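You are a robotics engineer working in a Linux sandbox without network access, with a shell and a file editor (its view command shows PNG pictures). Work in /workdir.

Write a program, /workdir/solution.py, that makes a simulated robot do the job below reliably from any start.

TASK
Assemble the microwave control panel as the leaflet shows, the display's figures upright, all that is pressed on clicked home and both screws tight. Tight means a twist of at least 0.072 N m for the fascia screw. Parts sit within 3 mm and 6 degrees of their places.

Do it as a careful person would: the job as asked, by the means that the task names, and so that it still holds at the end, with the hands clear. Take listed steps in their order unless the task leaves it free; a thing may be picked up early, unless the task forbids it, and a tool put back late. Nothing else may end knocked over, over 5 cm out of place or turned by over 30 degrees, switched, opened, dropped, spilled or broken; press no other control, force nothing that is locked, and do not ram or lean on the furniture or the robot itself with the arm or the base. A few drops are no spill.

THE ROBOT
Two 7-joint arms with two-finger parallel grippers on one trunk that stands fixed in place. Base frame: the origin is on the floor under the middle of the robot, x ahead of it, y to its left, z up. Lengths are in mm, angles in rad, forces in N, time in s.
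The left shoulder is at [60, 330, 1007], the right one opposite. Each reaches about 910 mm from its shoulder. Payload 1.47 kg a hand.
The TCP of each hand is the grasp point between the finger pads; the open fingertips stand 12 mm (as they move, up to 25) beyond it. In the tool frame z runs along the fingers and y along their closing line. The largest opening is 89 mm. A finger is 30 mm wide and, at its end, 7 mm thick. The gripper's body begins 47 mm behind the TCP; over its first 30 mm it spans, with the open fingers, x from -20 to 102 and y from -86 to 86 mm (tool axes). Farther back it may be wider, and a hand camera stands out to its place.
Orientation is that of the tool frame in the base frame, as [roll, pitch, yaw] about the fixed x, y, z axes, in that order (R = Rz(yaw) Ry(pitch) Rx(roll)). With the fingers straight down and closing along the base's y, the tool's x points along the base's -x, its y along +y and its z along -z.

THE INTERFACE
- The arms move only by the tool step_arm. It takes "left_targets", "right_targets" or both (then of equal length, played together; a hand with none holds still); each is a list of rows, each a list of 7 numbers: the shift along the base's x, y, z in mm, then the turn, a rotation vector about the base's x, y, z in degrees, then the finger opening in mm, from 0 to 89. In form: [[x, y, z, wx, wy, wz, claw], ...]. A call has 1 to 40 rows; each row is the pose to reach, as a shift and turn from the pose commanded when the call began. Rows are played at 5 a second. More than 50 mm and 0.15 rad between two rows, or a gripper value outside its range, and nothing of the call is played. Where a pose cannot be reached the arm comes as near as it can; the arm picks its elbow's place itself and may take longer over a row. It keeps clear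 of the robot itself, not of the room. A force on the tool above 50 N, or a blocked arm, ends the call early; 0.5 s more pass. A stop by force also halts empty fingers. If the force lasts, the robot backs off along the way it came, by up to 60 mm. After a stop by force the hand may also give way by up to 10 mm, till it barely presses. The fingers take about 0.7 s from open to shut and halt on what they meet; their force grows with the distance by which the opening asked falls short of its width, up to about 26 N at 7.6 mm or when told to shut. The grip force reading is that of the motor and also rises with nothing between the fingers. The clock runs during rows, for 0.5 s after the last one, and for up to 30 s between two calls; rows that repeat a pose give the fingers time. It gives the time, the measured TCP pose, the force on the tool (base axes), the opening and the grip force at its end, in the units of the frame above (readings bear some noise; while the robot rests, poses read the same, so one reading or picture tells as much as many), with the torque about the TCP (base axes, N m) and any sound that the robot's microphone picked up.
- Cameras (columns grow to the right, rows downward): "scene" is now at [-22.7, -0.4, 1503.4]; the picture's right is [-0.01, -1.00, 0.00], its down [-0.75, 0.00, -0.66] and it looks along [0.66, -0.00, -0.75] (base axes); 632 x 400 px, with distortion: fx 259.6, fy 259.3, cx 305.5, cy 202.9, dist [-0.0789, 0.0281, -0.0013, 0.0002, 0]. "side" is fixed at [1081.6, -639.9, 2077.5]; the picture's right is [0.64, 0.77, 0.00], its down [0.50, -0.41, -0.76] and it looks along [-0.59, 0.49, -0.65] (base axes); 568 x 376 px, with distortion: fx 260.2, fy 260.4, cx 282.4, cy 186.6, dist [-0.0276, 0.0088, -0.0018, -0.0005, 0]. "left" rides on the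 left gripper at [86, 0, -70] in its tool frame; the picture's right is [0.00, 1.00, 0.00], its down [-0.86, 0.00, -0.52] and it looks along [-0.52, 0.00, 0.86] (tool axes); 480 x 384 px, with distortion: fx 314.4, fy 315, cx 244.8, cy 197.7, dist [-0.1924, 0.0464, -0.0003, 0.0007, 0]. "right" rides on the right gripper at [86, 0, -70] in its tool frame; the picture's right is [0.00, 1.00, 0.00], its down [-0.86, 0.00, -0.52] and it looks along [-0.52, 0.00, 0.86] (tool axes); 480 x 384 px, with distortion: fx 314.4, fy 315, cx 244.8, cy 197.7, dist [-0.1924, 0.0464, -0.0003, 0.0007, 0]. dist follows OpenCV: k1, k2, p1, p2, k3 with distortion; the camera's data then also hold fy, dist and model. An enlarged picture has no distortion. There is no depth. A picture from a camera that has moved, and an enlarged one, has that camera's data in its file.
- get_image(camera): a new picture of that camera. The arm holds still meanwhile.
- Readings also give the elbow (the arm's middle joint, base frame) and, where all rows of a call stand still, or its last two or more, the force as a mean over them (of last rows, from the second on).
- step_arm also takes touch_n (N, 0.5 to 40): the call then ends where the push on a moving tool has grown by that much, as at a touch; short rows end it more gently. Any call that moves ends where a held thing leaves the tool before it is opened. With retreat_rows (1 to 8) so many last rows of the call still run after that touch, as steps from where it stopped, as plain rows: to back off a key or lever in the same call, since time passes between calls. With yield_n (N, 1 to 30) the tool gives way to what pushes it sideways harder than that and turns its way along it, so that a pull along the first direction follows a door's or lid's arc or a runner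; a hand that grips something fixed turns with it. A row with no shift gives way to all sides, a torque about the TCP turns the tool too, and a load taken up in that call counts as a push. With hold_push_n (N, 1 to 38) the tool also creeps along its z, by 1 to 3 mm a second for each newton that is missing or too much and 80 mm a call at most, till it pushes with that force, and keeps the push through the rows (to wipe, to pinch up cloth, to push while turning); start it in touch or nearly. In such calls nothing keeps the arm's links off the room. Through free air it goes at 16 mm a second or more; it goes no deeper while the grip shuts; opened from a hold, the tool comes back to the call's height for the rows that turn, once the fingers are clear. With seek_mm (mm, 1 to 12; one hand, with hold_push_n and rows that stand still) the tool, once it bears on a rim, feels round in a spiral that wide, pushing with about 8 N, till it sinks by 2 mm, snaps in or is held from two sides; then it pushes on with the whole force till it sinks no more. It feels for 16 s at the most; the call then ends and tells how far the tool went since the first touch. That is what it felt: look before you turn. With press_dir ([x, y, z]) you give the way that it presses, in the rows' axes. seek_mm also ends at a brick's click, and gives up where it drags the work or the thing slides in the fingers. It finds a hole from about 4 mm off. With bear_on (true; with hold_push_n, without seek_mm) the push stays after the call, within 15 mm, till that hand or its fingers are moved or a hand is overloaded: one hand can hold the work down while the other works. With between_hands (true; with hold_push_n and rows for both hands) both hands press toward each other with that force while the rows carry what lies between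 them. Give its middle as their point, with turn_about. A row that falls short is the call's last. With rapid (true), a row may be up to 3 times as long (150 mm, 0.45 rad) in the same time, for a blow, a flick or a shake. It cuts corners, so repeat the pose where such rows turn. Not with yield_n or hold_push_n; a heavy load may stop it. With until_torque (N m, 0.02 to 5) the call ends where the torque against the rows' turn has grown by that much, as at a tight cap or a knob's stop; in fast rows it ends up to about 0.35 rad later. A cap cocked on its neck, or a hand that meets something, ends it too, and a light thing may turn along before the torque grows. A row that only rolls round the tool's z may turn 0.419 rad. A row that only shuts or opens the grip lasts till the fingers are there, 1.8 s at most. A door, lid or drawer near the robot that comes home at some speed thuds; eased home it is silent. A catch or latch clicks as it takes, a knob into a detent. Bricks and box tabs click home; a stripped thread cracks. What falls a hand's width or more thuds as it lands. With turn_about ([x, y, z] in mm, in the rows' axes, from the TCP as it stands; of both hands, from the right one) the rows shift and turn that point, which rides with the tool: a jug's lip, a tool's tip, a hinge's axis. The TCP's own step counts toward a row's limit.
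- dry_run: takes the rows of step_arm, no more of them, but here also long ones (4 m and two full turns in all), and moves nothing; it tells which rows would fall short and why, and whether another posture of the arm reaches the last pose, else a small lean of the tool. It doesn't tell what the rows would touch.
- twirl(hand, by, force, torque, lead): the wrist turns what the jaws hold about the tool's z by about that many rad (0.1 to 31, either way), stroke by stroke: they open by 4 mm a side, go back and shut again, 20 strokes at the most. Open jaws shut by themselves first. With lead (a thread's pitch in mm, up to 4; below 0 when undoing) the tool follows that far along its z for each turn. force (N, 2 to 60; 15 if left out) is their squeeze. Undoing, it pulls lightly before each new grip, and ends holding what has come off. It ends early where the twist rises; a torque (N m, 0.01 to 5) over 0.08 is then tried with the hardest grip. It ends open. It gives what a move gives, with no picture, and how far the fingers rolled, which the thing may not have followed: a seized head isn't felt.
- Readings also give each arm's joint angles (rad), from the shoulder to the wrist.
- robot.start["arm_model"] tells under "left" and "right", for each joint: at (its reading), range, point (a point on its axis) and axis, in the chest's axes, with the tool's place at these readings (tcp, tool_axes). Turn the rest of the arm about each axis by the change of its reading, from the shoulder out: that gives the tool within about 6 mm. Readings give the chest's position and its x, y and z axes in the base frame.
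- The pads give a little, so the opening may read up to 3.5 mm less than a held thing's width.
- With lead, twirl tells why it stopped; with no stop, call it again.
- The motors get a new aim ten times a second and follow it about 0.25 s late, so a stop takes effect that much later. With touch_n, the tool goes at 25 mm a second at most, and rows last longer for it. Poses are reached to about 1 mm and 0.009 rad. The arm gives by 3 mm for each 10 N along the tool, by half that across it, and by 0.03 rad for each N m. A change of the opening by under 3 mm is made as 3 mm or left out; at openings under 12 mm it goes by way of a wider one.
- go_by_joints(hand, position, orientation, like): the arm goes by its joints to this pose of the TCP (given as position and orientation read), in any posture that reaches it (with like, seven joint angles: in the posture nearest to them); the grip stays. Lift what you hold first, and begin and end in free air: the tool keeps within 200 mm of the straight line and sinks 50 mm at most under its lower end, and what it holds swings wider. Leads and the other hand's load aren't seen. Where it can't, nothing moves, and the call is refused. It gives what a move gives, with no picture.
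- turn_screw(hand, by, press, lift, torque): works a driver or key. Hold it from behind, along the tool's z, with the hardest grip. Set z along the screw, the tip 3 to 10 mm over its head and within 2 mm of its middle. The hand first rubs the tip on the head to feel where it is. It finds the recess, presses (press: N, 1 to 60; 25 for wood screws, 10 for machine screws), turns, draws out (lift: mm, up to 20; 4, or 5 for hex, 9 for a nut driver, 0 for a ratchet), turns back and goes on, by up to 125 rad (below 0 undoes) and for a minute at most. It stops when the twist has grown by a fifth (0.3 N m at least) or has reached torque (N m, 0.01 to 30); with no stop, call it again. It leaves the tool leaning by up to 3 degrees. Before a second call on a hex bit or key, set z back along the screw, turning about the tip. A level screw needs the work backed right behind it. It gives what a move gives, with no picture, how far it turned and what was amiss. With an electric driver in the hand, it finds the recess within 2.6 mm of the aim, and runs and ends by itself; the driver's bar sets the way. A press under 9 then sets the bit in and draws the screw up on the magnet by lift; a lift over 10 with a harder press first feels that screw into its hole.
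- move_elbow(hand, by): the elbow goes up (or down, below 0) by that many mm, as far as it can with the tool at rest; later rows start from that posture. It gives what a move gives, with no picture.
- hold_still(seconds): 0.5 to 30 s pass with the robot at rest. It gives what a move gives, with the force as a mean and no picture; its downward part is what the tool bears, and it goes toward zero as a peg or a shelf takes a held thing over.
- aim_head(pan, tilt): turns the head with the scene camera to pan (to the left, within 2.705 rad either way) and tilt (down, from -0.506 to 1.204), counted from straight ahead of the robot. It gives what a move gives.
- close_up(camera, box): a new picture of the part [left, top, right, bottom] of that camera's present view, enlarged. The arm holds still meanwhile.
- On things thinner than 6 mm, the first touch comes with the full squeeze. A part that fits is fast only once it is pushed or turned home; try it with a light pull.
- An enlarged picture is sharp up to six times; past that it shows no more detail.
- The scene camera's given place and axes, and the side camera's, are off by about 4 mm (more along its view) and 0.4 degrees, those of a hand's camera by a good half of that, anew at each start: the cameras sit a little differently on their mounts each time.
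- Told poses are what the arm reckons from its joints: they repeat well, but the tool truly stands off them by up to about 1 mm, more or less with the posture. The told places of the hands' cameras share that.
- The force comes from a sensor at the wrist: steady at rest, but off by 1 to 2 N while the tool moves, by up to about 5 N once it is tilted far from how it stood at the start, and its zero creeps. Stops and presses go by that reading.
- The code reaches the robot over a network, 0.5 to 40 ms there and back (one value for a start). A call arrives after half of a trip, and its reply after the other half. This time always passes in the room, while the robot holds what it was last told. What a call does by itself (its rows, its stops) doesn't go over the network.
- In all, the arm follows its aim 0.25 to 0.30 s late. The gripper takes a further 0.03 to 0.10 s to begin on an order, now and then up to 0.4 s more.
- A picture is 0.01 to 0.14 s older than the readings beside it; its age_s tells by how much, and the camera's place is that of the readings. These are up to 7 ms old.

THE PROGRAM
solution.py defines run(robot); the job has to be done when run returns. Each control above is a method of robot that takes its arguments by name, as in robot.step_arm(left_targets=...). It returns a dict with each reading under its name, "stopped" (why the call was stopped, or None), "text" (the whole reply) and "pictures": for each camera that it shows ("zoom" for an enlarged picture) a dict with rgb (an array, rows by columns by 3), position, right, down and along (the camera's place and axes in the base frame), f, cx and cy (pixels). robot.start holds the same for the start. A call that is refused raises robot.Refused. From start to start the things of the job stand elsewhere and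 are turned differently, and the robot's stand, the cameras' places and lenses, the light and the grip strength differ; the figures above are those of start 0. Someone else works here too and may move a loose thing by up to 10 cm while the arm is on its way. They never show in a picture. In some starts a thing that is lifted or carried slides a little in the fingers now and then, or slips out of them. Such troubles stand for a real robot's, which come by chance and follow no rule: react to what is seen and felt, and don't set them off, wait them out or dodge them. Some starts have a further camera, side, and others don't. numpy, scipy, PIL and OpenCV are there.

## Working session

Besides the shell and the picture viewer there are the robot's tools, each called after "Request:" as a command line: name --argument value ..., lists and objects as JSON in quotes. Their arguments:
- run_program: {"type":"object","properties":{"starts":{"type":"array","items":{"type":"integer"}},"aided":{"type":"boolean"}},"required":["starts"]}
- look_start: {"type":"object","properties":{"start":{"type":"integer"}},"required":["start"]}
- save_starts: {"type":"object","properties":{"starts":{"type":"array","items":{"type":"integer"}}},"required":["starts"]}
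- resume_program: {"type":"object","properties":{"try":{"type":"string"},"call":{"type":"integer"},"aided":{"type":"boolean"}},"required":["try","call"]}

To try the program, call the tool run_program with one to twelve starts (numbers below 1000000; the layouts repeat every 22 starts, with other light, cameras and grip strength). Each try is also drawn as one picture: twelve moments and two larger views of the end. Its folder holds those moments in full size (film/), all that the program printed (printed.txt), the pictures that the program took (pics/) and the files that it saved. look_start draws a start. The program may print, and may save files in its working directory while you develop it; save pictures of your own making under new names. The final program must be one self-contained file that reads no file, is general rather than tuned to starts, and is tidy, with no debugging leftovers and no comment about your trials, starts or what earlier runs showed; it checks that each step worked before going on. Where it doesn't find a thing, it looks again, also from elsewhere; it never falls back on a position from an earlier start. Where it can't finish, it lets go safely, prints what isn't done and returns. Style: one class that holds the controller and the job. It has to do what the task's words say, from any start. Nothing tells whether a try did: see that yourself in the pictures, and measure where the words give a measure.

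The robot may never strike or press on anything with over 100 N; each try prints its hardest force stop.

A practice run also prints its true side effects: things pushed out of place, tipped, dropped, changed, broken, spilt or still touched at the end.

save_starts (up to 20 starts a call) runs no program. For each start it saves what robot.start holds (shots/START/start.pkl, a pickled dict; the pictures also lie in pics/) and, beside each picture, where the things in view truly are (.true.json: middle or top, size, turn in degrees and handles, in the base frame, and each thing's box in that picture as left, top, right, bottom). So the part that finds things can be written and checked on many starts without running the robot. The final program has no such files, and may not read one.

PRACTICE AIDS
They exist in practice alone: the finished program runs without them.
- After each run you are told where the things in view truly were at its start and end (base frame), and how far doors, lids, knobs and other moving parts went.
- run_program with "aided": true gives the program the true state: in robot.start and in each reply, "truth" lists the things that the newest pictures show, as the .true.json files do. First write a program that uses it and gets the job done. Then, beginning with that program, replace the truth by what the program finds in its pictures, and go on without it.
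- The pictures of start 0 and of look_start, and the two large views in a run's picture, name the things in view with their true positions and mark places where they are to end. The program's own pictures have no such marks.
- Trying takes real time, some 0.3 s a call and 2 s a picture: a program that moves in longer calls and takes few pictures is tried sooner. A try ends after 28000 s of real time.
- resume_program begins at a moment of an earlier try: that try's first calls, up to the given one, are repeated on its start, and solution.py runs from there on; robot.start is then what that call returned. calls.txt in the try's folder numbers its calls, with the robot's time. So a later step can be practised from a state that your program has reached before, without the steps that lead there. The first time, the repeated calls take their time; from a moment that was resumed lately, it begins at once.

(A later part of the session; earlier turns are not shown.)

```bash
cd /workdir; ls runs/099_start64 | head; ls runs/099_start64/pics | wc -l; cat dev/pc.py; grep -n "" runs/099_start64/calls.txt | sed -n 500,760p | cut -c1-150 | awk 'NR%1==0' | grep -v hold_still | head -170
```

```text
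calls.txt
film
film.png
pics
printed.txt
solution.py
378
import glob,cv2,numpy as np,sys
def pics(run,lo,hi):
    calls=[int(l.split()[0]) for l in open(f'runs/{run}/calls.txt') if 'close_up' in l]
    fs=sorted(glob.glob(f'runs/{run}/pics/*_zoom.png'),key=lambda f:int(f.split('/')[-1].split('_')[0])); ims=[]
    for c,f in zip(calls,fs):
        if lo<=c<=hi:
            im=cv2.resize(cv2.imread(f),(300,240)); cv2.putText(im,f'{run[-2:]}:{c}',(5,20),0,0.6,(0,255,255),2); ims.append(im)
    return ims
if __name__=='__main__':
    ims=[]
    for a in sys.argv[1:]:
        r,lo,hi=a.split(':'); ims+=pics(r,int(lo),int(hi))
        while len(ims)%6: ims.append(0*ims[0])
    cv2.imwrite('/tmp/m.png',np.vstack([np.hstack(ims[i:i+6]) for i in range(0,len(ims),6)]))
500:500 755.8 s step_arm
501:501 758.5 s step_arm
502:502 759.6 s step_arm
503:503 762.2 s step_arm
504:504 763.4 s step_arm
505:505 766.0 s step_arm
506:506 767.1 s step_arm
507:507 769.7 s step_arm
508:508 770.8 s step_arm
509:509 773.4 s step_arm
510:510 774.6 s step_arm
511:511 777.1 s step_arm
512:512 778.3 s step_arm
513:513 780.9 s step_arm
514:514 782.0 s step_arm
515:515 784.6 s step_arm
516:516 785.7 s step_arm
517:517 788.3 s step_arm
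518:518 789.5 s step_arm
519:519 792.0 s step_arm
520:520 793.2 s step_arm
521:521 795.8 s step_arm
522:522 796.5 s step_arm
523:523 797.7 s step_arm
524:524 799.9 s step_arm
525:525 802.5 s step_arm
526:526 805.0 s step_arm
527:527 808.9 s step_arm
528:528 821.0 s step_arm
529:529 830.6 s step_arm
530:530 831.5 s step_arm
531:531 833.5 s step_arm
532:532 834.7 s step_arm
533:533 836.8 s go_by_joints
535:535 837.8 s close_up
536:536 839.8 s go_by_joints
538:538 840.8 s close_up
539:539 840.9 s close_up
540:540 843.1 s step_arm
541:541 845.7 s go_by_joints
543:543 846.7 s close_up
544:544 849.2 s step_arm
546:546 850.2 s close_up
547:547 852.7 s step_arm
548:548 853.9 s step_arm
550:550 854.9 s close_up
551:551 856.3 s step_arm
552:552 858.3 s step_arm
553:553 861.1 s go_by_joints
555:555 862.1 s close_up
556:556 864.5 s step_arm
558:558 865.5 s close_up
559:559 866.9 s close_up
560:560 868.5 s step_arm
561:561 870.7 s step_arm
563:563 871.7 s close_up
564:564 874.5 s step_arm
565:565 877.0 s step_arm
566:566 878.2 s step_arm
567:567 879.4 s step_arm
568:568 880.3 s step_arm
569:569 883.3 s go_by_joints
570:570 884.8 s step_arm
572:572 885.9 s close_up
573:573 886.0 s close_up
574:574 889.6 s step_arm
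575:575 892.0 s go_by_joints
577:577 893.0 s close_up
578:578 895.4 s step_arm
580:580 896.4 s close_up
581:581 898.9 s step_arm
582:582 900.5 s step_arm
583:583 901.8 s step_arm
584:584 902.6 s step_arm
585:585 904.7 s step_arm
586:586 907.4 s go_by_joints
587:587 909.8 s go_by_joints
588:588 911.4 s step_arm
590:590 912.4 s close_up
591:591 915.0 s close_up
592:592 915.0 s close_up
593:593 915.0 s close_up
594:594 919.7 s go_by_joints
595:595 921.2 s go_by_joints
596:596 923.6 s step_arm
598:598 924.6 s close_up
599:599 924.8 s close_up
600:600 928.4 s step_arm
601:601 931.0 s go_by_joints
603:603 932.0 s close_up
604:604 934.4 s step_arm
606:606 935.4 s close_up
607:607 937.9 s step_arm
608:608 939.1 s step_arm
610:610 940.1 s close_up
611:611 941.4 s step_arm
612:612 942.6 s step_arm
613:613 944.2 s go_by_joints
615:615 945.2 s close_up
616:616 947.6 s step_arm
618:618 948.6 s close_up
619:619 950.2 s close_up
620:620 951.6 s step_arm
621:621 953.2 s step_arm
623:623 954.2 s close_up
624:624 956.9 s step_arm
625:625 959.5 s step_arm
626:626 976.6 s step_arm
627:627 979.2 s step_arm
628:628 981.8 s step_arm
629:629 999.0 s step_arm
630:630 1001.6 s step_arm
631:631 1004.2 s step_arm
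632:632 1021.1 s step_arm
633:633 1023.7 s step_arm
634:634 1026.2 s step_arm
635:635 1027.0 s step_arm
636:636 1028.6 s step_arm
637:637 1030.7 s go_by_joints
638:638 1032.4 s step_arm
639:639 1034.5 s step_arm
640:640 1037.8 s step_arm
641:641 1039.0 s step_arm
642:642 1040.3 s step_arm
643:643 1041.6 s step_arm
644:644 1044.1 s go_by_joints
645:645 1047.2 s go_by_joints
647:647 1048.2 s close_up
648:648 1050.5 s close_up
649:649 1050.5 s close_up
650:650 1050.5 s close_up
651:651 1055.8 s go_by_joints
652:652 1057.4 s go_by_joints
653:653 1058.9 s step_arm
655:655 1059.9 s close_up
656:656 1060.1 s close_up
657:657 1062.8 s go_by_joints
659:659 1063.8 s close_up
660:660 1065.9 s go_by_joints
662:662 1066.9 s close_up
663:663 1069.3 s go_by_joints
664:664 1070.7 s step_arm
665:665 1072.0 s step_arm
666:666 1078.5 s step_arm
667:667 1079.3 s step_arm
668:668 1080.5 s step_arm
669:669 1081.6 s step_arm
670:670 1082.9 s step_arm
671:671 1085.3 s go_by_joints
672:672 1086.8 s step_arm
673:673 1089.0 s step_arm
674:674 1091.9 s step_arm
675:675 1093.1 s step_arm
676:676 1094.2 s step_arm
677:677 1095.4 s step_arm
678:678 1097.8 s go_by_joints
679:679 1100.1 s step_arm
681:681 1101.2 s close_up
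682:682 1101.4 s close_up
683:683 1103.3 s go_by_joints
685:685 1104.3 s close_up
686:686 1106.3 s go_by_joints
688:688 1107.3 s close_up
689:689 1111.7 s go_by_joints
690:690 1113.0 s step_arm
691:691 1115.1 s go_by_joints
693:693 1116.1 s close_up
694:694 1118.6 s step_arm
696:696 1119.6 s close_up
697:697 1122.1 s step_arm
```

```bash
cd /workdir; python3 dev/pc.py 099_start64:420:625; python3 -c "
import cv2; print(cv2.imread('/tmp/m.png').shape)"; sed -n 420,470p runs/099_start64/calls.txt | grep -v hold_still | tr '\n' ';'
```

```text
(1200, 1800, 3)
420 580.4 s step_arm;421 581.6 s step_arm;422 584.2 s step_arm;423 585.4 s step_arm;424 588.0 s step_arm;425 589.1 s step_arm;426 591.7 s step_arm;427 592.9 s step_arm;428 595.4 s step_arm;429 596.6 s step_arm;430 599.1 s step_arm;431 600.3 s step_arm;432 602.9 s step_arm;433 604.2 s step_arm;434 606.8 s step_arm;435 608.0 s step_arm;436 610.5 s step_arm;437 611.7 s step_arm;438 614.2 s step_arm;439 616.0 s step_arm;440 618.5 s step_arm;441 619.7 s step_arm;442 622.3 s step_arm;443 623.4 s step_arm;444 626.0 s step_arm;445 626.7 s step_arm;446 627.9 s step_arm;447 630.1 s step_arm;448 632.8 s step_arm;449 635.3 s step_arm;450 649.5 s step_arm;451 660.9 s step_arm;452 669.0 s step_arm;453 670.0 s step_arm;454 671.3 s step_arm;455 672.8 s go_by_joints;456 674.6 s step_arm;457 677.0 s go_by_joints;459 678.0 s close_up;460 681.3 s step_arm;462 682.3 s close_up;463 685.4 s step_arm;464 687.5 s step_arm;465 690.1 s step_arm;466 691.2 s step_arm;467 693.8 s step_arm;468 695.0 s step_arm;469 697.5 s step_arm;470 698.7 s step_arm;
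```

View /tmp/m.png

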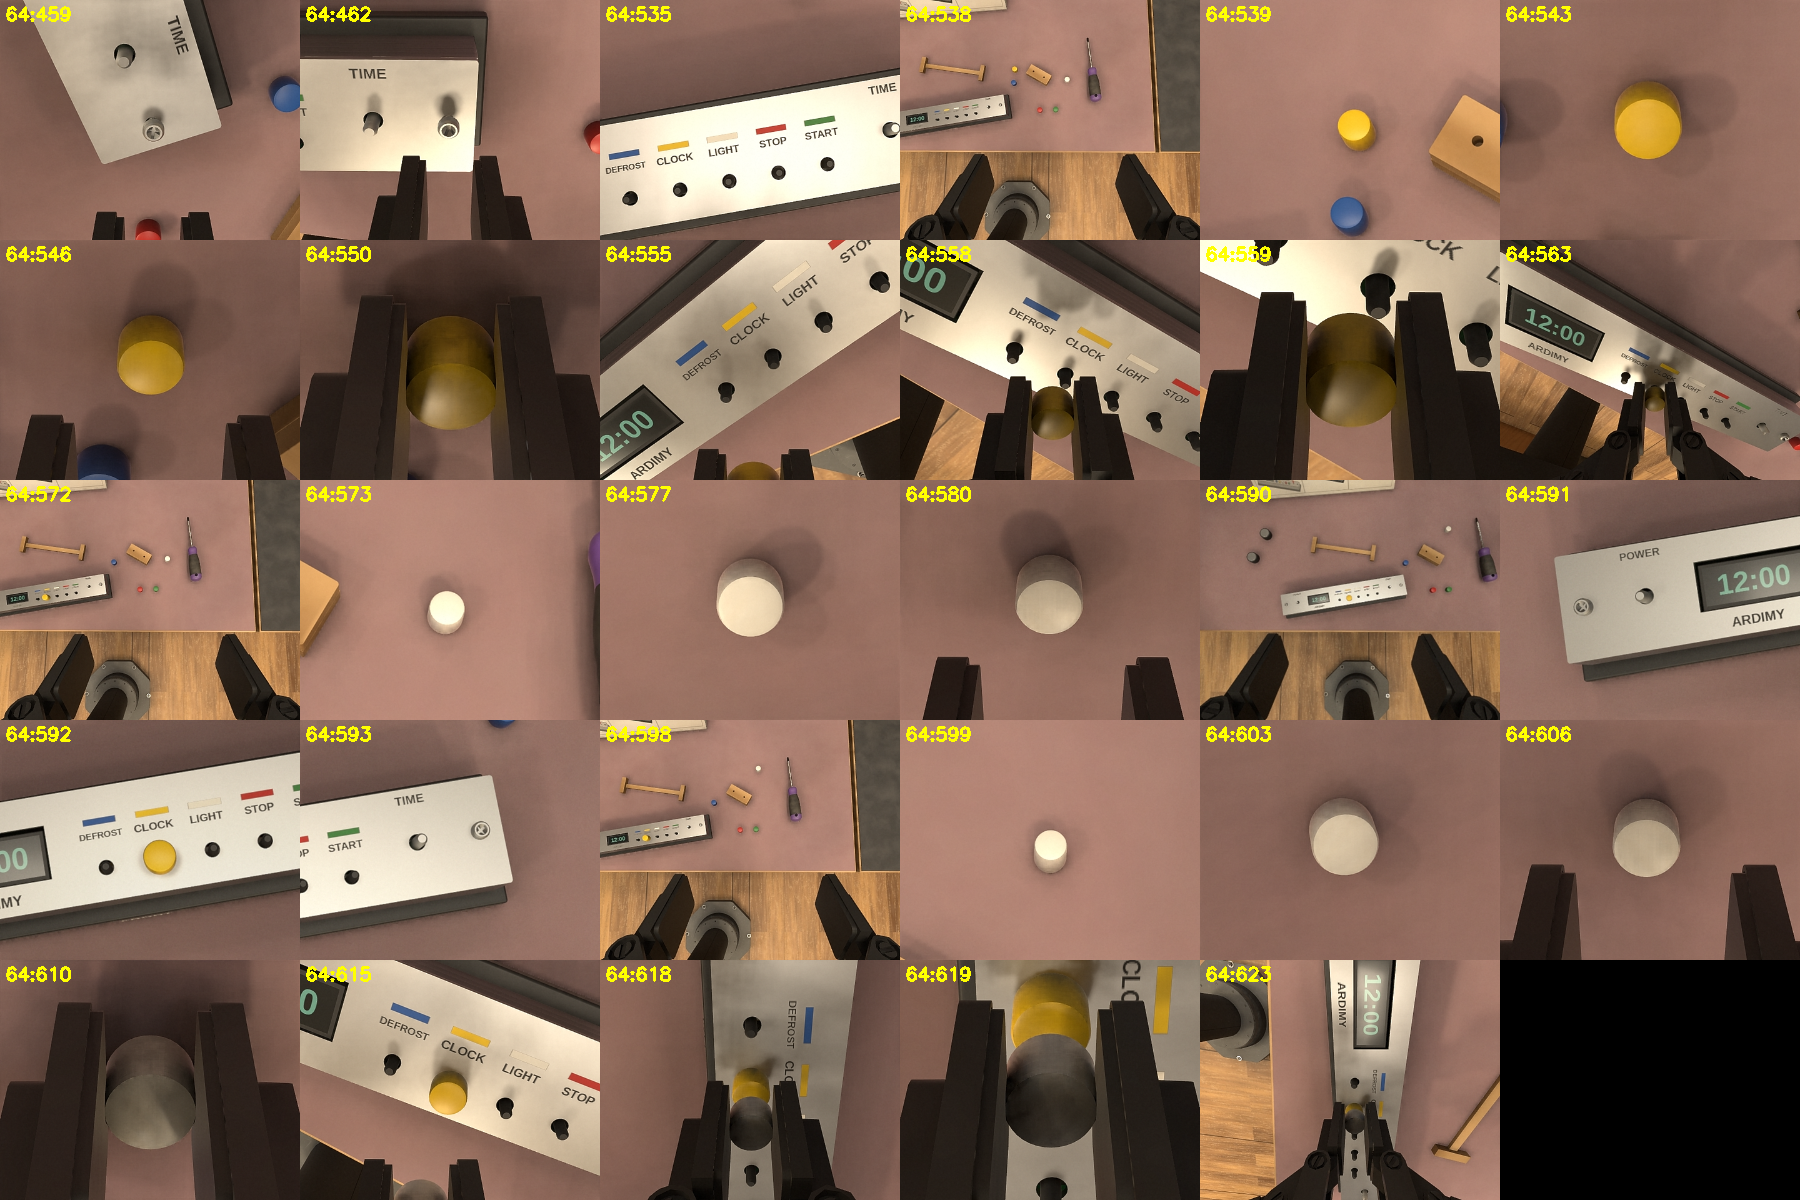

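```bash
cd /workdir; cat > solution.py <<'EOF'
import numpy as np
from scipy.spatial.transform import Rotation
def run(robot):
    def show(tag, r, pic=True):
        print(tag, r['t'], np.round(r['right_position'],1), np.round(r['right_orientation'],3), r['right_ft_force'], r['right_torque'], r['right_opening'], r.get('stopped'))
        if pic:
            p = robot.get_image(camera='scene')
            for th in p['truth']:
                if 'housing' in str(th.get('name')) or 'screw' in str(th.get('name')):
                    print('    ', {k: th[k] for k in th if k in ('name','middle','turn','turned')})
    show('start', robot.start)
    r = robot.step_arm(right_targets=[[0,0,12,0,0,0,16]]); show('rise', r, False)
    r = robot.step_arm(right_targets=[[0,0,0,0,0,0,0]]*2); show('grip', r, False)
    r = robot.step_arm(right_targets=[[0,0,-1.4*i,0,0,0,0] for i in range(1,11)], touch_n=3); show('touch', r)
    for tq in (0.085,0.085,0.1275,0.1275,0.1275):
        p = np.array(r['right_position']); R = Rotation.from_euler('xyz', r['right_orientation']).as_matrix()
        inward = np.array([60,-330]) - p[:2]
        rows = [[0,0,0,*(R[:,2]*max(0,a)).tolist(),0] for a in range(-7,31)]
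        r = robot.step_arm(right_targets=rows, hold_push_n=37, press_dir=[*(0.35*inward/np.linalg.norm(inward)).tolist(),-1], until_torque=tq)
        show('turn', r); print(r['text'][:400])
EOF
python3 dev/pc.py 099_start60:100:330; python3 -c "
import cv2; im=cv2.imread('/tmp/m.png'); print(im.shape); cv2.imwrite('/tmp/m.png', cv2.resize(im,None,fx=0.62,fy=0.62,interpolation=cv2.INTER_AREA))"
```

```text
(4080, 1800, 3)
```

View /tmp/m.png

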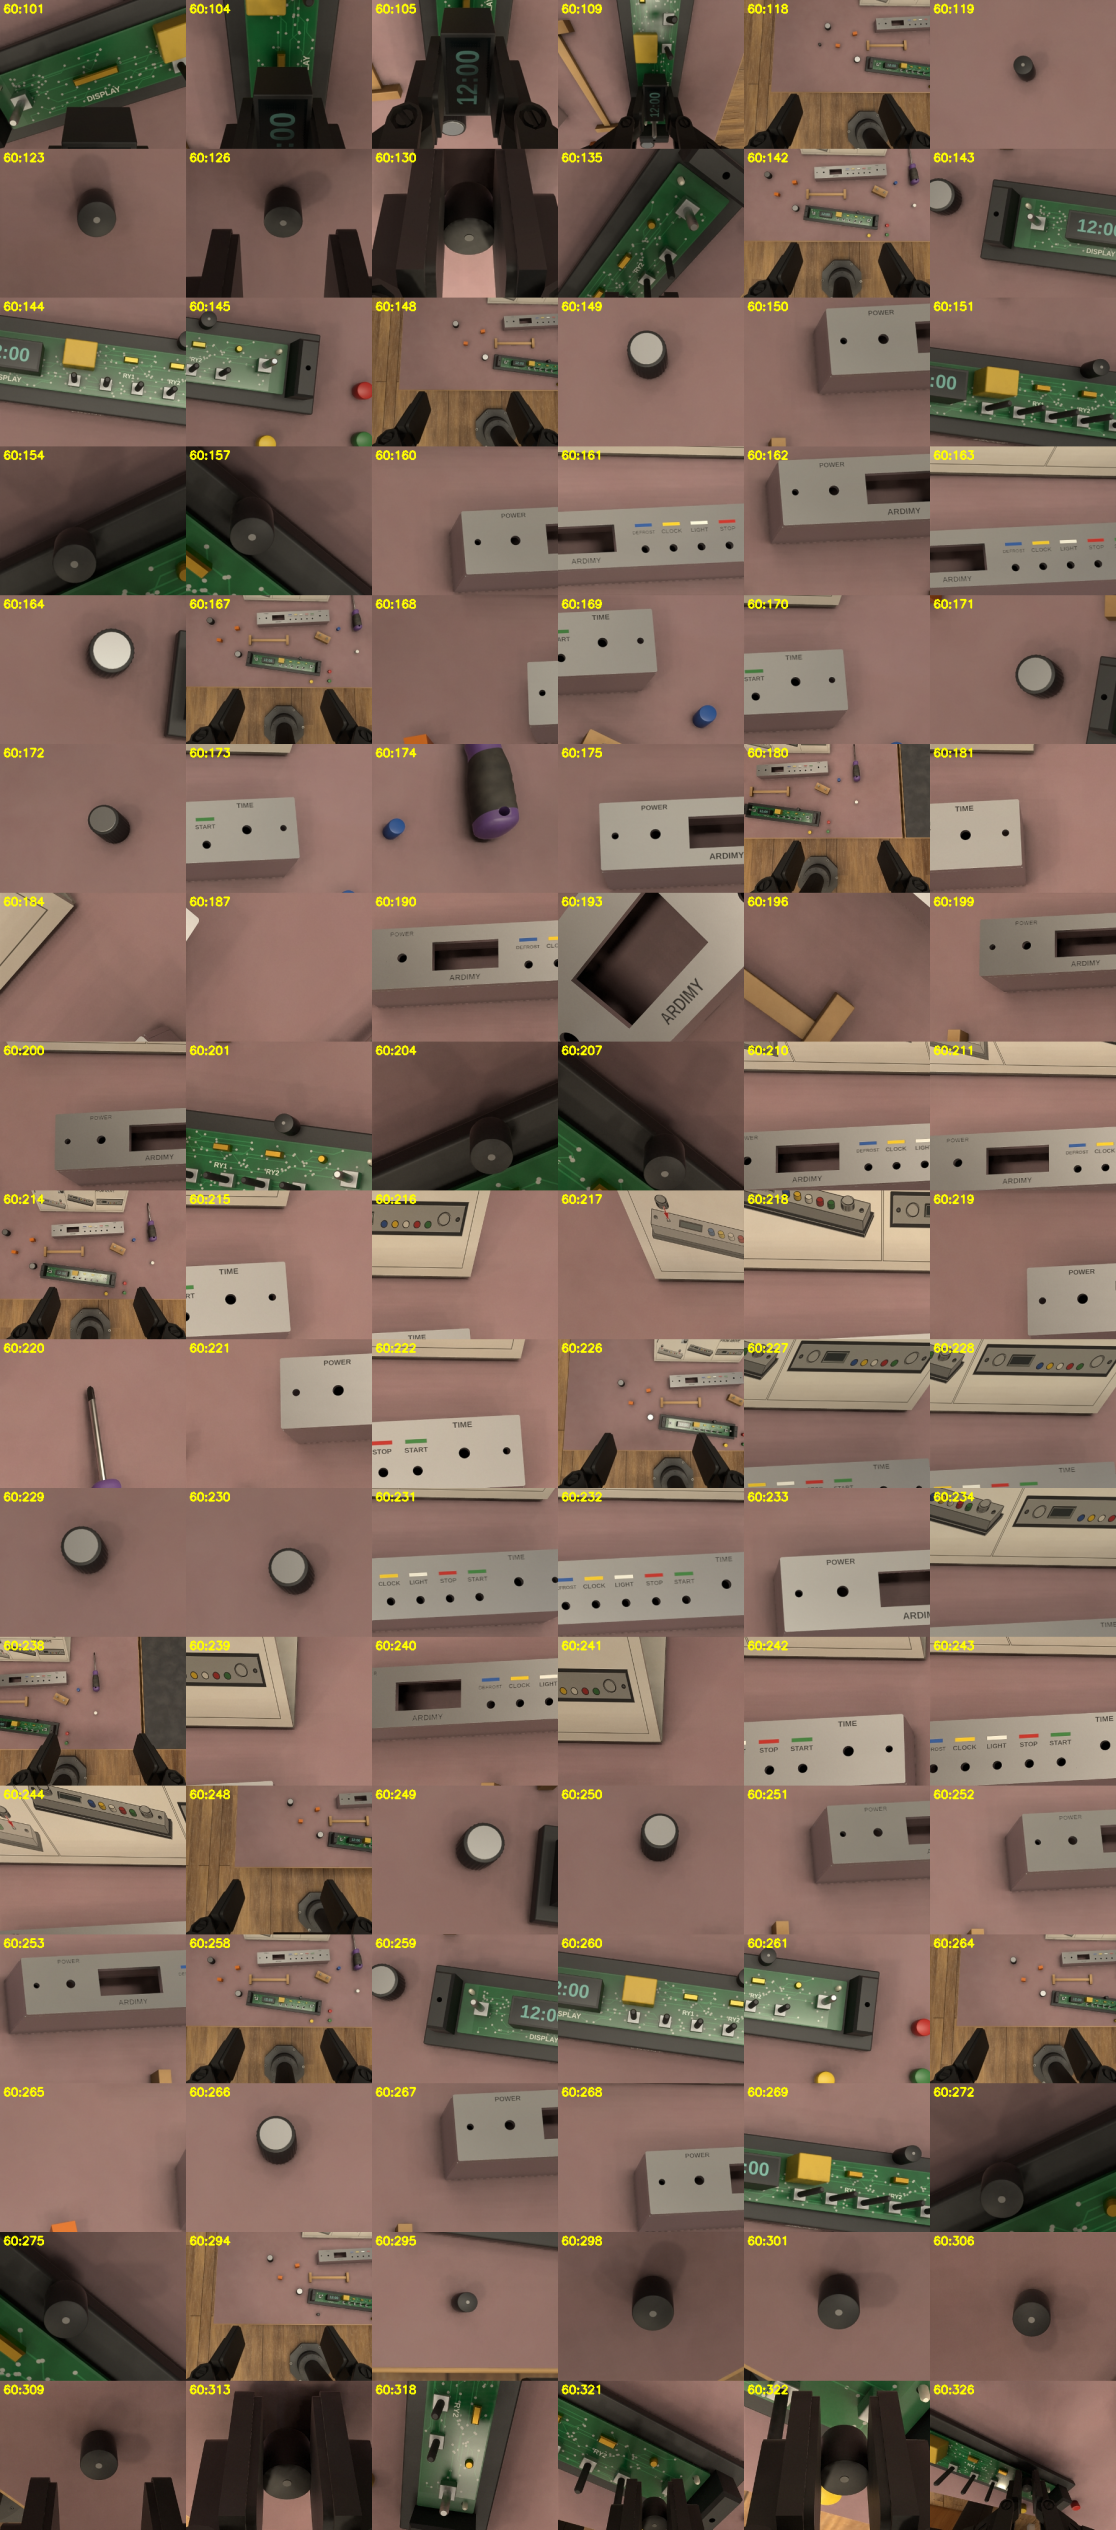

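Request:
resume_program --try "099_start64" --call 521 --aided true

```text
start 64: the program ran to its end; ended at 843 s after 15 calls; force stops 0; side effects: cp screw1 is still touched; picture: runs/100_start64/film.png
truly, at the start (base frame, mm): panel housing middle [600.0, 36.0, 759.0], turned -79.0 degrees; panel circuit board middle [739.0, 58.0, 768.0], turned -98.0 degrees; panel fascia middle [836.0, 84.0, 755.0], turned -94.0 degrees; display module middle [638.0, 307.0, 751.0], turned -109.0 degrees; plug-in relay middle [741.0, 240.0, 748.0], turned -69.0 degrees; plug-in relay middle [574.0, 271.0, 748.0], turned -80.0 degrees; buzzer middle [722.0, 398.0, 747.0], turned -114.0 degrees; blue panel button middle [696.0, -129.0, 746.0], turned -87.0 degrees; yellow panel button middle [738.0, -131.0, 746.0], turned -94.0 degrees; white panel button middle [707.0, -289.0, 746.0], turned -115.0 degrees; red panel button middle [614.0, -208.0, 746.0], turned -94.0 degrees; green panel button middle [616.0, -255.0, 746.0], turned -90.0 degrees; panel knob middle [709.0, 326.0, 748.0], turned -56.0 degrees; panel knob middle [783.0, 292.0, 748.0], turned -57.0 degrees; fascia screw middle [729.0, -189.0, 757.0], turned -120.0 degrees; fascia screw middle [711.0, -220.0, 757.0], turned -120.0 degrees
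truly, at the end (base frame, mm): panel housing middle [600.0, 37.0, 759.0], turned -79.0 degrees; panel circuit board middle [600.0, 38.0, 774.0], turned -79.0 degrees; panel fascia middle [600.0, 38.0, 767.0], turned -79.0 degrees; display module middle [586.0, 106.0, 770.0], turned -79.0 degrees; plug-in relay middle [624.0, -27.0, 767.0], turned -79.0 degrees; plug-in relay middle [616.0, 10.0, 767.0], turned -79.0 degrees; buzzer middle [631.0, -61.0, 765.0], turned -88.0 degrees; blue panel button middle [696.0, -129.0, 746.0], turned -87.0 degrees; yellow panel button middle [738.0, -131.0, 746.0], turned -94.0 degrees; white panel button middle [707.0, -289.0, 746.0], turned -115.0 degrees; red panel button middle [614.0, -208.0, 746.0], turned -94.0 degrees; green panel button middle [616.0, -255.0, 746.0], turned -90.0 degrees; panel knob middle [709.0, 326.0, 748.0], turned -56.0 degrees; panel knob middle [783.0, 292.0, 748.0], turned -57.0 degrees; fascia screw middle [570.0, 192.0, 777.0], turned -126.0 degrees; fascia screw middle [630.0, -118.0, 777.0], turned -141.0 degrees
-1.1, -0.
turn 805.1 [ 630.2 -117.3  810.2] [ 3.074 -0.028  1.386] [-0.4, 0.1, 2.9] [-0.12, 0.16, -0.01] 0.0 stopped in row 11 (right hand): the torque grew by the amount asked; the commanded pose is now the measured one
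     {'name': 'panel housing'}
     {'name': 'fascia screw'}
     {'name': 'fascia screw'}
t: 805.1
left_position: [430.2, 480.1, 1000.0]
left_orientation: [3.14, 0.0, -0.002]
left_ft_force: [0.5, 0.2, 0.1]
left_torque: [-0.03, 0.08, 0.01]
left_opening: 0.0
left_grip_force: 22.7
left_joint angles: [-0.387, -0.253, 0.0, 2.21, 0.002, 1.187, -0.387]
left_elbow: [39.0, 320.9, 1304.1]
right_position: [630.2, -117.3, 810.2]
right_orientation: [3.074, -0.028, 1.386]
right_ft_force: [-0.4, 0.1,
turn 818.1 [ 632.1 -119.   809.6] [ 3.072 -0.091  0.866] [1.2, -2.5, 38.3] [-0.23, 0.2, 0.01] 0.0 None
     {'name': 'panel housing'}
     {'name': 'fascia screw'}
     {'name': 'fascia screw'}
t: 818.1
left_position: [429.5, 480.2, 1000.3]
left_orientation: [3.14, 0.0, -0.002]
left_ft_force: [0.7, 0.3, 0.0]
left_torque: [-0.05, 0.11, 0.01]
left_opening: 0.0
left_grip_force: 22.3
left_joint angles: [-0.387, -0.253, 0.0, 2.21, 0.002, 1.187, -0.387]
left_elbow: [39.0, 320.9, 1304.1]
right_position: [632.1, -119.0, 809.6]
right_orientation: [3.072, -0.091, 0.866]
right_ft_force: [1.2, -2.5,
turn 830.2 [ 632.7 -122.5  809.7] [-3.138 -0.122  0.335] [0.2, -5.3, 39.8] [-0.19, 0.3, 0.05] 0.0 None
     {'name': 'panel housing'}
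     {'name': 'fascia screw'}
     {'name': 'fascia screw'}
t: 830.2
left_position: [429.5, 480.1, 1000.4]
left_orientation: [3.14, 0.0, -0.002]
left_ft_force: [0.1, 0.3, 0.2]
left_torque: [-0.05, 0.02, 0.01]
left_opening: 0.0
left_grip_force: 22.9
left_joint angles: [-0.386, -0.253, 0.0, 2.21, 0.002, 1.187, -0.387]
left_elbow: [39.0, 320.9, 1304.1]
right_position: [632.7, -122.5, 809.7]
right_orientation: [-3.138, -0.122, 0.335]
right_ft_force: [0.2, -5.3
turn 842.8 [ 632.  -126.1  809.3] [-3.058 -0.089 -0.187] [-4.1, -9.3, 40.8] [-0.11, 0.36, 0.12] 0.0 None
     {'name': 'panel housing'}
     {'name': 'fascia screw'}
     {'name': 'fascia screw'}
t: 842.8
left_position: [429.4, 480.0, 1000.5]
left_orientation: [3.14, 0.0, -0.002]
left_ft_force: [0.3, 0.2, 0.1]
left_torque: [-0.03, 0.06, 0.01]
left_opening: 0.0
left_grip_force: 22.6
left_joint angles: [-0.386, -0.253, 0.0, 2.21, 0.002, 1.187, -0.387]
left_elbow: [39.0, 320.9, 1304.1]
right_position: [632.0, -126.1, 809.3]
right_orientation: [-3.058, -0.089, -0.187]
right_ft_force: [-4.1, -9
```

```bash
cd /workdir; grep -E "^(start|rise|grip|touch|turn)" runs/100_start64/printed.txt | cut -c1-200; grep -rl "resisted\|until_torque" dev/*.py src/*.py | head -30; ls runs | tail -30 | tr '\n' ' '
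```

```text
start 795.8 [ 630.4 -117.7  807.1] [ 3.138e+00 -2.000e-03  1.405e+00] [0.8, 0.3, 0.5] [-0.05, 0.11, 0.0] 15.6 None
rise 796.5 [ 629.6 -118.3  818.9] [3.14  0.    1.403] [0.8, 0.7, 0.3] [-0.1, 0.11, 0.01] 15.6 None
grip 797.7 [ 629.6 -118.3  818.9] [3.14  0.    1.403] [0.9, 0.5, 0.5] [-0.08, 0.12, 0.01] 0.0 None
touch 799.9 [ 629.9 -117.6  810. ] [3.14  0.    1.403] [1.0, 0.5, 0.7] [-0.07, 0.15, 0.0] 0.0 stopped in row 9 (right hand): the force on the tool changed by as much as was asked; the commanded pose n
turn 802.5 [ 629.7 -117.5  810.1] [ 3.107 -0.013  1.393] [-1.1, -0.3, 3.5] [-0.04, 0.11, 0.0] 0.0 stopped in row 11 (right hand): the torque grew by the amount asked; the commanded pose is now the mea
turn 805.1 [ 630.2 -117.3  810.2] [ 3.074 -0.028  1.386] [-0.4, 0.1, 2.9] [-0.12, 0.16, -0.01] 0.0 stopped in row 11 (right hand): the torque grew by the amount asked; the commanded pose is now the me
turn 818.1 [ 632.1 -119.   809.6] [ 3.072 -0.091  0.866] [1.2, -2.5, 38.3] [-0.23, 0.2, 0.01] 0.0 None
turn 830.2 [ 632.7 -122.5  809.7] [-3.138 -0.122  0.335] [0.2, -5.3, 39.8] [-0.19, 0.3, 0.05] 0.0 None
turn 842.8 [ 632.  -126.1  809.3] [-3.058 -0.089 -0.187] [-4.1, -9.3, 40.8] [-0.11, 0.36, 0.12] 0.0 None
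dev/debug.py
dev/e18.py
dev/e19.py
src/main.py
src/main_v10.py
src/main_v11.py
src/main_v12.py
src/main_v13.py
src/main_v14.py
src/main_v3.py
src/main_v4.py
src/main_v5.py
src/main_v6.py
src/main_v7.py
src/main_v7b.py
src/main_v8.py
src/main_v9.py
092_start21 093_start12 093_start16 093_start20 093_start3 094_start12 094_start16 094_start20 094_start3 095_start12 095_start16 095_start20 095_start3 096_start13 096_start17 096_start2 097_start13 098_start13 099_start55 099_start56 099_start57 099_start58 099_start59 099_start60 099_start61 099_start62 099_start63 099_start64 099_start65 100_start64 
```

```bash
cd /workdir; cat > solution.py <<'EOF'
import numpy as np
from scipy.spatial.transform import Rotation
def run(robot):
    def show(tag, r):
        print(tag, r['t'], np.round(r['right_position'],1), np.round(r['right_orientation'],3), r['right_ft_force'], r['right_torque'], str(r.get('stopped'))[:20])
    r = robot.step_arm(right_targets=[[0,0,12,0,0,0,16]])
    r = robot.step_arm(right_targets=[[0,0,0,0,0,0,0]]*2)
    r = robot.step_arm(right_targets=[[0,0,-1.4*i,0,0,0,0] for i in range(1,11)], touch_n=3); show('touch', r)
    for tq in (0.085,0.085,0.1275,0.1275,0.1275):
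        p = np.array(r['right_position']); R = Rotation.from_euler('xyz', r['right_orientation']).as_matrix()
        inward = np.array([60,-330]) - p[:2]
        rows = [[0,0,0,*(R[:,2]*max(0,a)).tolist(),0] for a in range(-7,31)]
        r = robot.step_arm(right_targets=rows, hold_push_n=37, press_dir=[*(0.35*inward/np.linalg.norm(inward)).tolist(),-1], until_torque=tq)
        show('turn', r)
    r = robot.step_arm(right_targets=[[0,0,15,0,0,0,0],[0,0,30,0,0,0,0]]); show('rise', r)
EOF
```

```text
(no output)
```

Request:
resume_program --try "099_start64" --call 521 --aided true

```text
start 64: the program ran to its end; ended at 841 s after 9 calls; force stops 0; side effects: cp screw1 is still touched; picture: runs/101_start64/film.png
truly, at the start (base frame, mm): panel housing middle [600.0, 36.0, 759.0], turned -79.0 degrees; panel circuit board middle [739.0, 58.0, 768.0], turned -98.0 degrees; panel fascia middle [836.0, 84.0, 755.0], turned -94.0 degrees; display module middle [638.0, 307.0, 751.0], turned -109.0 degrees; plug-in relay middle [741.0, 240.0, 748.0], turned -69.0 degrees; plug-in relay middle [574.0, 271.0, 748.0], turned -80.0 degrees; buzzer middle [722.0, 398.0, 747.0], turned -114.0 degrees; blue panel button middle [696.0, -129.0, 746.0], turned -87.0 degrees; yellow panel button middle [738.0, -131.0, 746.0], turned -94.0 degrees; white panel button middle [707.0, -289.0, 746.0], turned -115.0 degrees; red panel button middle [614.0, -208.0, 746.0], turned -94.0 degrees; green panel button middle [616.0, -255.0, 746.0], turned -90.0 degrees; panel knob middle [709.0, 326.0, 748.0], turned -56.0 degrees; panel knob middle [783.0, 292.0, 748.0], turned -57.0 degrees; fascia screw middle [729.0, -189.0, 757.0], turned -120.0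 degrees; fascia screw middle [711.0, -220.0, 757.0], turned -120.0 degrees
truly, at the end (base frame, mm): panel housing middle [600.0, 37.0, 759.0], turned -79.0 degrees; panel circuit board middle [600.0, 37.0, 774.0], turned -79.0 degrees; panel fascia middle [600.0, 38.0, 767.0], turned -79.0 degrees; display module middle [586.0, 106.0, 770.0], turned -79.0 degrees; blue panel button middle [696.0, -129.0, 746.0], turned -87.0 degrees; red panel button middle [614.0, -208.0, 746.0], turned -94.0 degrees; green panel button middle [616.0, -255.0, 746.0], turned -90.0 degrees; panel knob middle [709.0, 326.0, 748.0], turned -56.0 degrees; panel knob middle [783.0, 292.0, 748.0], turned -57.0 degrees; fascia screw middle [630.0, -118.0, 777.0], turned -140.0 degrees; fascia screw block middle [720.0, -204.0, 748.0], turned -120.0 degrees; board rest middle [739.0, 58.0, 745.0], turned -98.0 degrees; purple screwdriver middle [740.0, -362.0, 755.0], turned 6.0 degrees
touch 799.9 [ 630.1 -117.8  810. ] [3.14  0.    1.403] [1.1, 0.5, 0.8] [-0.05, 0.13, 0.01] stopped in row 9 (ri
turn 802.5 [ 629.7 -117.9  810.1] [ 3.107 -0.012  1.393] [-0.8, -0.1, 3.2] [-0.06, 0.15, 0.0] stopped in row 11 (r
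turn 805.0 [ 629.9 -117.7  810.2] [ 3.075 -0.026  1.38 ] [-0.5, 0.2, 2.9] [-0.13, 0.19, -0.01] stopped in row 11 (r
turn 818.0 [ 632.  -119.3  809.6] [ 3.075 -0.091  0.859] [1.7, -1.5, 37.8] [-0.2, 0.18, 0.02] None
turn 830.2 [ 632.5 -122.7  809.4] [-3.135 -0.119  0.337] [-0.8, -5.8, 40.4] [-0.16, 0.31, 0.08] None
turn 839.9 [ 631.9 -126.1  809.3] [-3.062 -0.087 -0.194] [-5.0, -9.5, 43.0] [-0.13, 0.38, 0.09] None
rise 840.9 [ 620.8 -122.   809.3] [-3.077 -0.061 -0.187] [2.3, 0.1, 3.0] [-0.08, 0.11, 0.01] None
```

```bash
cd /workdir; cat >> solution.py <<'EOF'
    r = robot.step_arm(right_targets=[[0,0,0,0,0,0,89]]*2); show('open', r)
    r = robot.step_arm(right_targets=[[0,0,30*i,0,0,0,89] for i in (1,2,3,4)]); show('up', r)
EOF
cat runs/*/printed.txt | grep "^Try" | sed 's/^Try [0-9] to //; s/button [0-9]/button/; s/knob [0-9]/knob/' | cut -c1-110 | sort | uniq -c | sort -rn | head -50
```

```text
     36 lay the board in failed: the panel is no longer under the hand.
     31 click a relay on failed: the fingers met something over the relay.
     18 lay the board in failed: dropped.
     12 set the left screw in failed: dropped on purpose.
     12 lay the board in failed: it is not where it was seen.
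     12 click a relay on failed: dropped.
     12 click a display on failed: dropped.
     11 lay the board in failed: the fingers met something over the board.
     11 lay the board in failed: the board is nowhere to be seen.
     11 click button on failed: dropped.
     10 click a buzzer on failed: dropped.
      9 click a buzzer on failed: the fingers met something over the buzzer.
      8 click button on failed: the fingers met something over the blue button.
      6 set the right screw in failed: dropped on purpose.
      6 lay the board in failed: the part slipped out of the fingers.
      6 lay the board in failed: no hand can bring the board to its seat.
      6 click button on failed: the fingers did not get the blue button.
      6 click a display on failed: the fingers met something over the display.
      5 set the right screw in failed: the fingers did not get the screw.
      5 set the right screw in failed: no hand reaches the fallen screw.
      5 set the left screw in failed: the fingers met something over the screw.
      5 set a relay on failed: the relay does not sit right in the fingers.
      5 click button on failed: the white button does not go into its seat.
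      5 click button home failed: the white button did not click.
      5 click a relay on failed: it is not where it was seen.
      5 click a display on failed: no hand reaches the fallen display.
      5 click a buzzer home failed: the buzzer is not on its seat.
      4 tighten the left screw failed: the screw does not get tight.
      4 set the right screw in failed: the hand did not get to its place.
      4 set the right screw in failed: the fingers met something over the screw.
      4 set a relay on failed: the fingers did not get the relay.
      4 click knob on failed: dropped.
      4 click a display on failed: the display is nowhere to be seen.
      3 set the left screw in failed: it is not where it was seen.
      3 fit the fascia failed: it is not where it was seen.
      3 click button on failed: the blue button is nowhere to be seen.
      3 click a display on failed: it is not where it was seen.
      3 click a buzzer on failed: the buzzer does not sit right in the fingers.
      2 set the left screw in failed: the right hand met something on its way down.
      2 set button on failed: the fingers met something over the white button.
      2 set button on failed: the fingers did not get the white button.
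      2 set a display on failed: the fingers did not get the display.
      2 lay the board in failed: the rows must be a list of 1 to 40 entries.
      2 click button on failed: the fingers did not get the white button.
      2 click a relay on failed: the relay is not on its seat.
      2 click a relay on failed: the fingers did not get the relay.
      2 click a relay home failed: the relay did not click.
      2 click a buzzer on failed: the hand did not get to its place.
      2 click a buzzer on failed: the fingers did not get the buzzer.
      2 click a buzzer on failed: the buzzer is not on its seat.
```

Request:
resume_program --try "099_start64" --call 521 --aided true

```text
start 64: the program ran to its end; ended at 843 s after 11 calls; force stops 0; side effects: none; picture: runs/102_start64/film.png
truly, at the start (base frame, mm): panel housing middle [600.0, 36.0, 759.0], turned -79.0 degrees; panel circuit board middle [739.0, 58.0, 768.0], turned -98.0 degrees; panel fascia middle [836.0, 84.0, 755.0], turned -94.0 degrees; display module middle [638.0, 307.0, 751.0], turned -109.0 degrees; plug-in relay middle [741.0, 240.0, 748.0], turned -69.0 degrees; plug-in relay middle [574.0, 271.0, 748.0], turned -80.0 degrees; buzzer middle [722.0, 398.0, 747.0], turned -114.0 degrees; blue panel button middle [696.0, -129.0, 746.0], turned -87.0 degrees; yellow panel button middle [738.0, -131.0, 746.0], turned -94.0 degrees; white panel button middle [707.0, -289.0, 746.0], turned -115.0 degrees; red panel button middle [614.0, -208.0, 746.0], turned -94.0 degrees; green panel button middle [616.0, -255.0, 746.0], turned -90.0 degrees; panel knob middle [709.0, 326.0, 748.0], turned -56.0 degrees; panel knob middle [783.0, 292.0, 748.0], turned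 -57.0 degrees; fascia screw middle [729.0, -189.0, 757.0], turned -120.0 degrees; fascia screw middle [711.0, -220.0, 757.0], turned -120.0 degrees
truly, at the end (base frame, mm): panel housing middle [601.0, 40.0, 759.0], turned -78.0 degrees; panel circuit board middle [601.0, 40.0, 774.0], turned -78.0 degrees; panel fascia middle [601.0, 40.0, 767.0], turned -79.0 degrees; display module middle [587.0, 108.0, 770.0], turned -79.0 degrees; blue panel button middle [696.0, -129.0, 746.0], turned -87.0 degrees; yellow panel button middle [738.0, -131.0, 746.0], turned -94.0 degrees; white panel button middle [707.0, -289.0, 746.0], turned -115.0 degrees; red panel button middle [614.0, -208.0, 746.0], turned -94.0 degrees; green panel button middle [616.0, -255.0, 746.0], turned -90.0 degrees; panel knob middle [709.0, 326.0, 748.0], turned -56.0 degrees; panel knob middle [783.0, 292.0, 748.0], turned -57.0 degrees; fascia screw middle [569.0, 194.0, 777.0], turned -125.0 degrees; fascia screw middle [633.0, -115.0, 777.0], turned -140.0 degrees; fascia screw block middle [720.0, -204.0, 748.0], turned -120.0 degrees; board rest middle [739.0, 58.0, 745.0], turned -98.0 degrees; purple screwdriver middle [740.0, -362.0, 755.0], turned 6.0 degrees
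touch 799.9 [ 630.1 -117.8  810. ] [3.14  0.    1.403] [1.1, 0.5, 0.8] [-0.05, 0.13, 0.01] stopped in row 9 (ri
turn 802.5 [ 629.7 -117.9  810.1] [ 3.107 -0.012  1.393] [-0.8, -0.1, 3.2] [-0.06, 0.15, 0.0] stopped in row 11 (r
turn 805.0 [ 629.9 -117.7  810.2] [ 3.075 -0.026  1.38 ] [-0.5, 0.2, 2.9] [-0.13, 0.19, -0.01] stopped in row 11 (r
turn 818.0 [ 632.  -119.3  809.6] [ 3.075 -0.091  0.859] [1.7, -1.5, 37.8] [-0.2, 0.18, 0.02] None
turn 829.4 [ 632.4 -122.7  809.4] [-3.138 -0.12   0.333] [-1.1, -5.6, 40.9] [-0.19, 0.3, 0.07] None
turn 839.5 [ 631.9 -126.3  809.2] [-3.058 -0.087 -0.192] [-3.3, -8.9, 40.9] [-0.1, 0.4, 0.09] None
rise 840.5 [ 621.1 -122.2  809.2] [-3.073 -0.064 -0.188] [1.8, 0.2, 3.3] [-0.07, 0.15, 0.0] None
open 842.1 [ 619.7 -122.   807.3] [-3.075 -0.061 -0.192] [0.8, 0.2, 0.3] [-0.04, 0.13, 0.02] None
up 843.4 [ 619.9 -122.3  927.1] [-3.075 -0.061 -0.192] [1.3, 0.4, -0.4] [-0.06, 0.19, 0.0] None
```

```bash
cd /workdir; cat > solution.py <<'EOF'
import numpy as np
from scipy.spatial.transform import Rotation
def run(robot):
    def show(tag, r):
        print(tag, r['t'], np.round(r['right_position'],1), np.round(r['right_orientation'],3), r['right_ft_force'], r['right_torque'], str(r.get('stopped'))[:18])
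    def truth():
        p = robot.get_image(camera='right')
        for th in p['truth']:
            if 'screw' in th['name'] and 'block' not in th['name'] and 'driver' not in th['name']:
                print('    ', {k: v for k, v in th.items() if 'box' not in k and 'handle' not in k and 'size' not in k})
    r = robot.step_arm(right_targets=[[0,0,12,0,0,0,16]]); truth()
    r = robot.step_arm(right_targets=[[0,0,0,0,0,0,0]]*2)
    p0 = np.array(r['right_position']); R0 = Rotation.from_euler('xyz', r['right_orientation'])
    for tq in (0.085,0.085,0.1275,0.1275,0.1275):
        r = robot.step_arm(right_targets=[[0,0,-1.4*i,0,0,0,0] for i in range(1,11)], touch_n=3); show('touch', r)
        p = np.array(r['right_position']); R = Rotation.from_euler('xyz', r['right_orientation']).as_matrix()
        inward = np.array([60,-330]) - p[:2]; down = [*(0.35*inward/np.linalg.norm(inward)).tolist(),-1]
        rows = [[0,0,0,*(R[:,2]*max(0,a)).tolist(),0] for a in range(-7,31)]
        r = robot.step_arm(right_targets=rows, hold_push_n=37, press_dir=down, until_torque=tq); show('turn', r)
        r = robot.step_arm(right_targets=[[0]*7]*8, hold_push_n=2, press_dir=down); show('ease', r)
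        r = robot.step_arm(right_targets=[[0,0,10,0,0,0,0]]); show('rise', r)
        d = np.r_[p0 - r['right_position'], (R0 * Rotation.from_euler('xyz', r['right_orientation']).inv()).as_rotvec(degrees=True)]
        r = robot.step_arm(right_targets=[[*(d*i/5).tolist(),0] for i in range(1,6)]); truth()
    r = robot.step_arm(right_targets=[[0,0,15,0,0,0,0],[0,0,30,0,0,0,0]]); show('rise', r)
EOF
```

```text
(no output)
```

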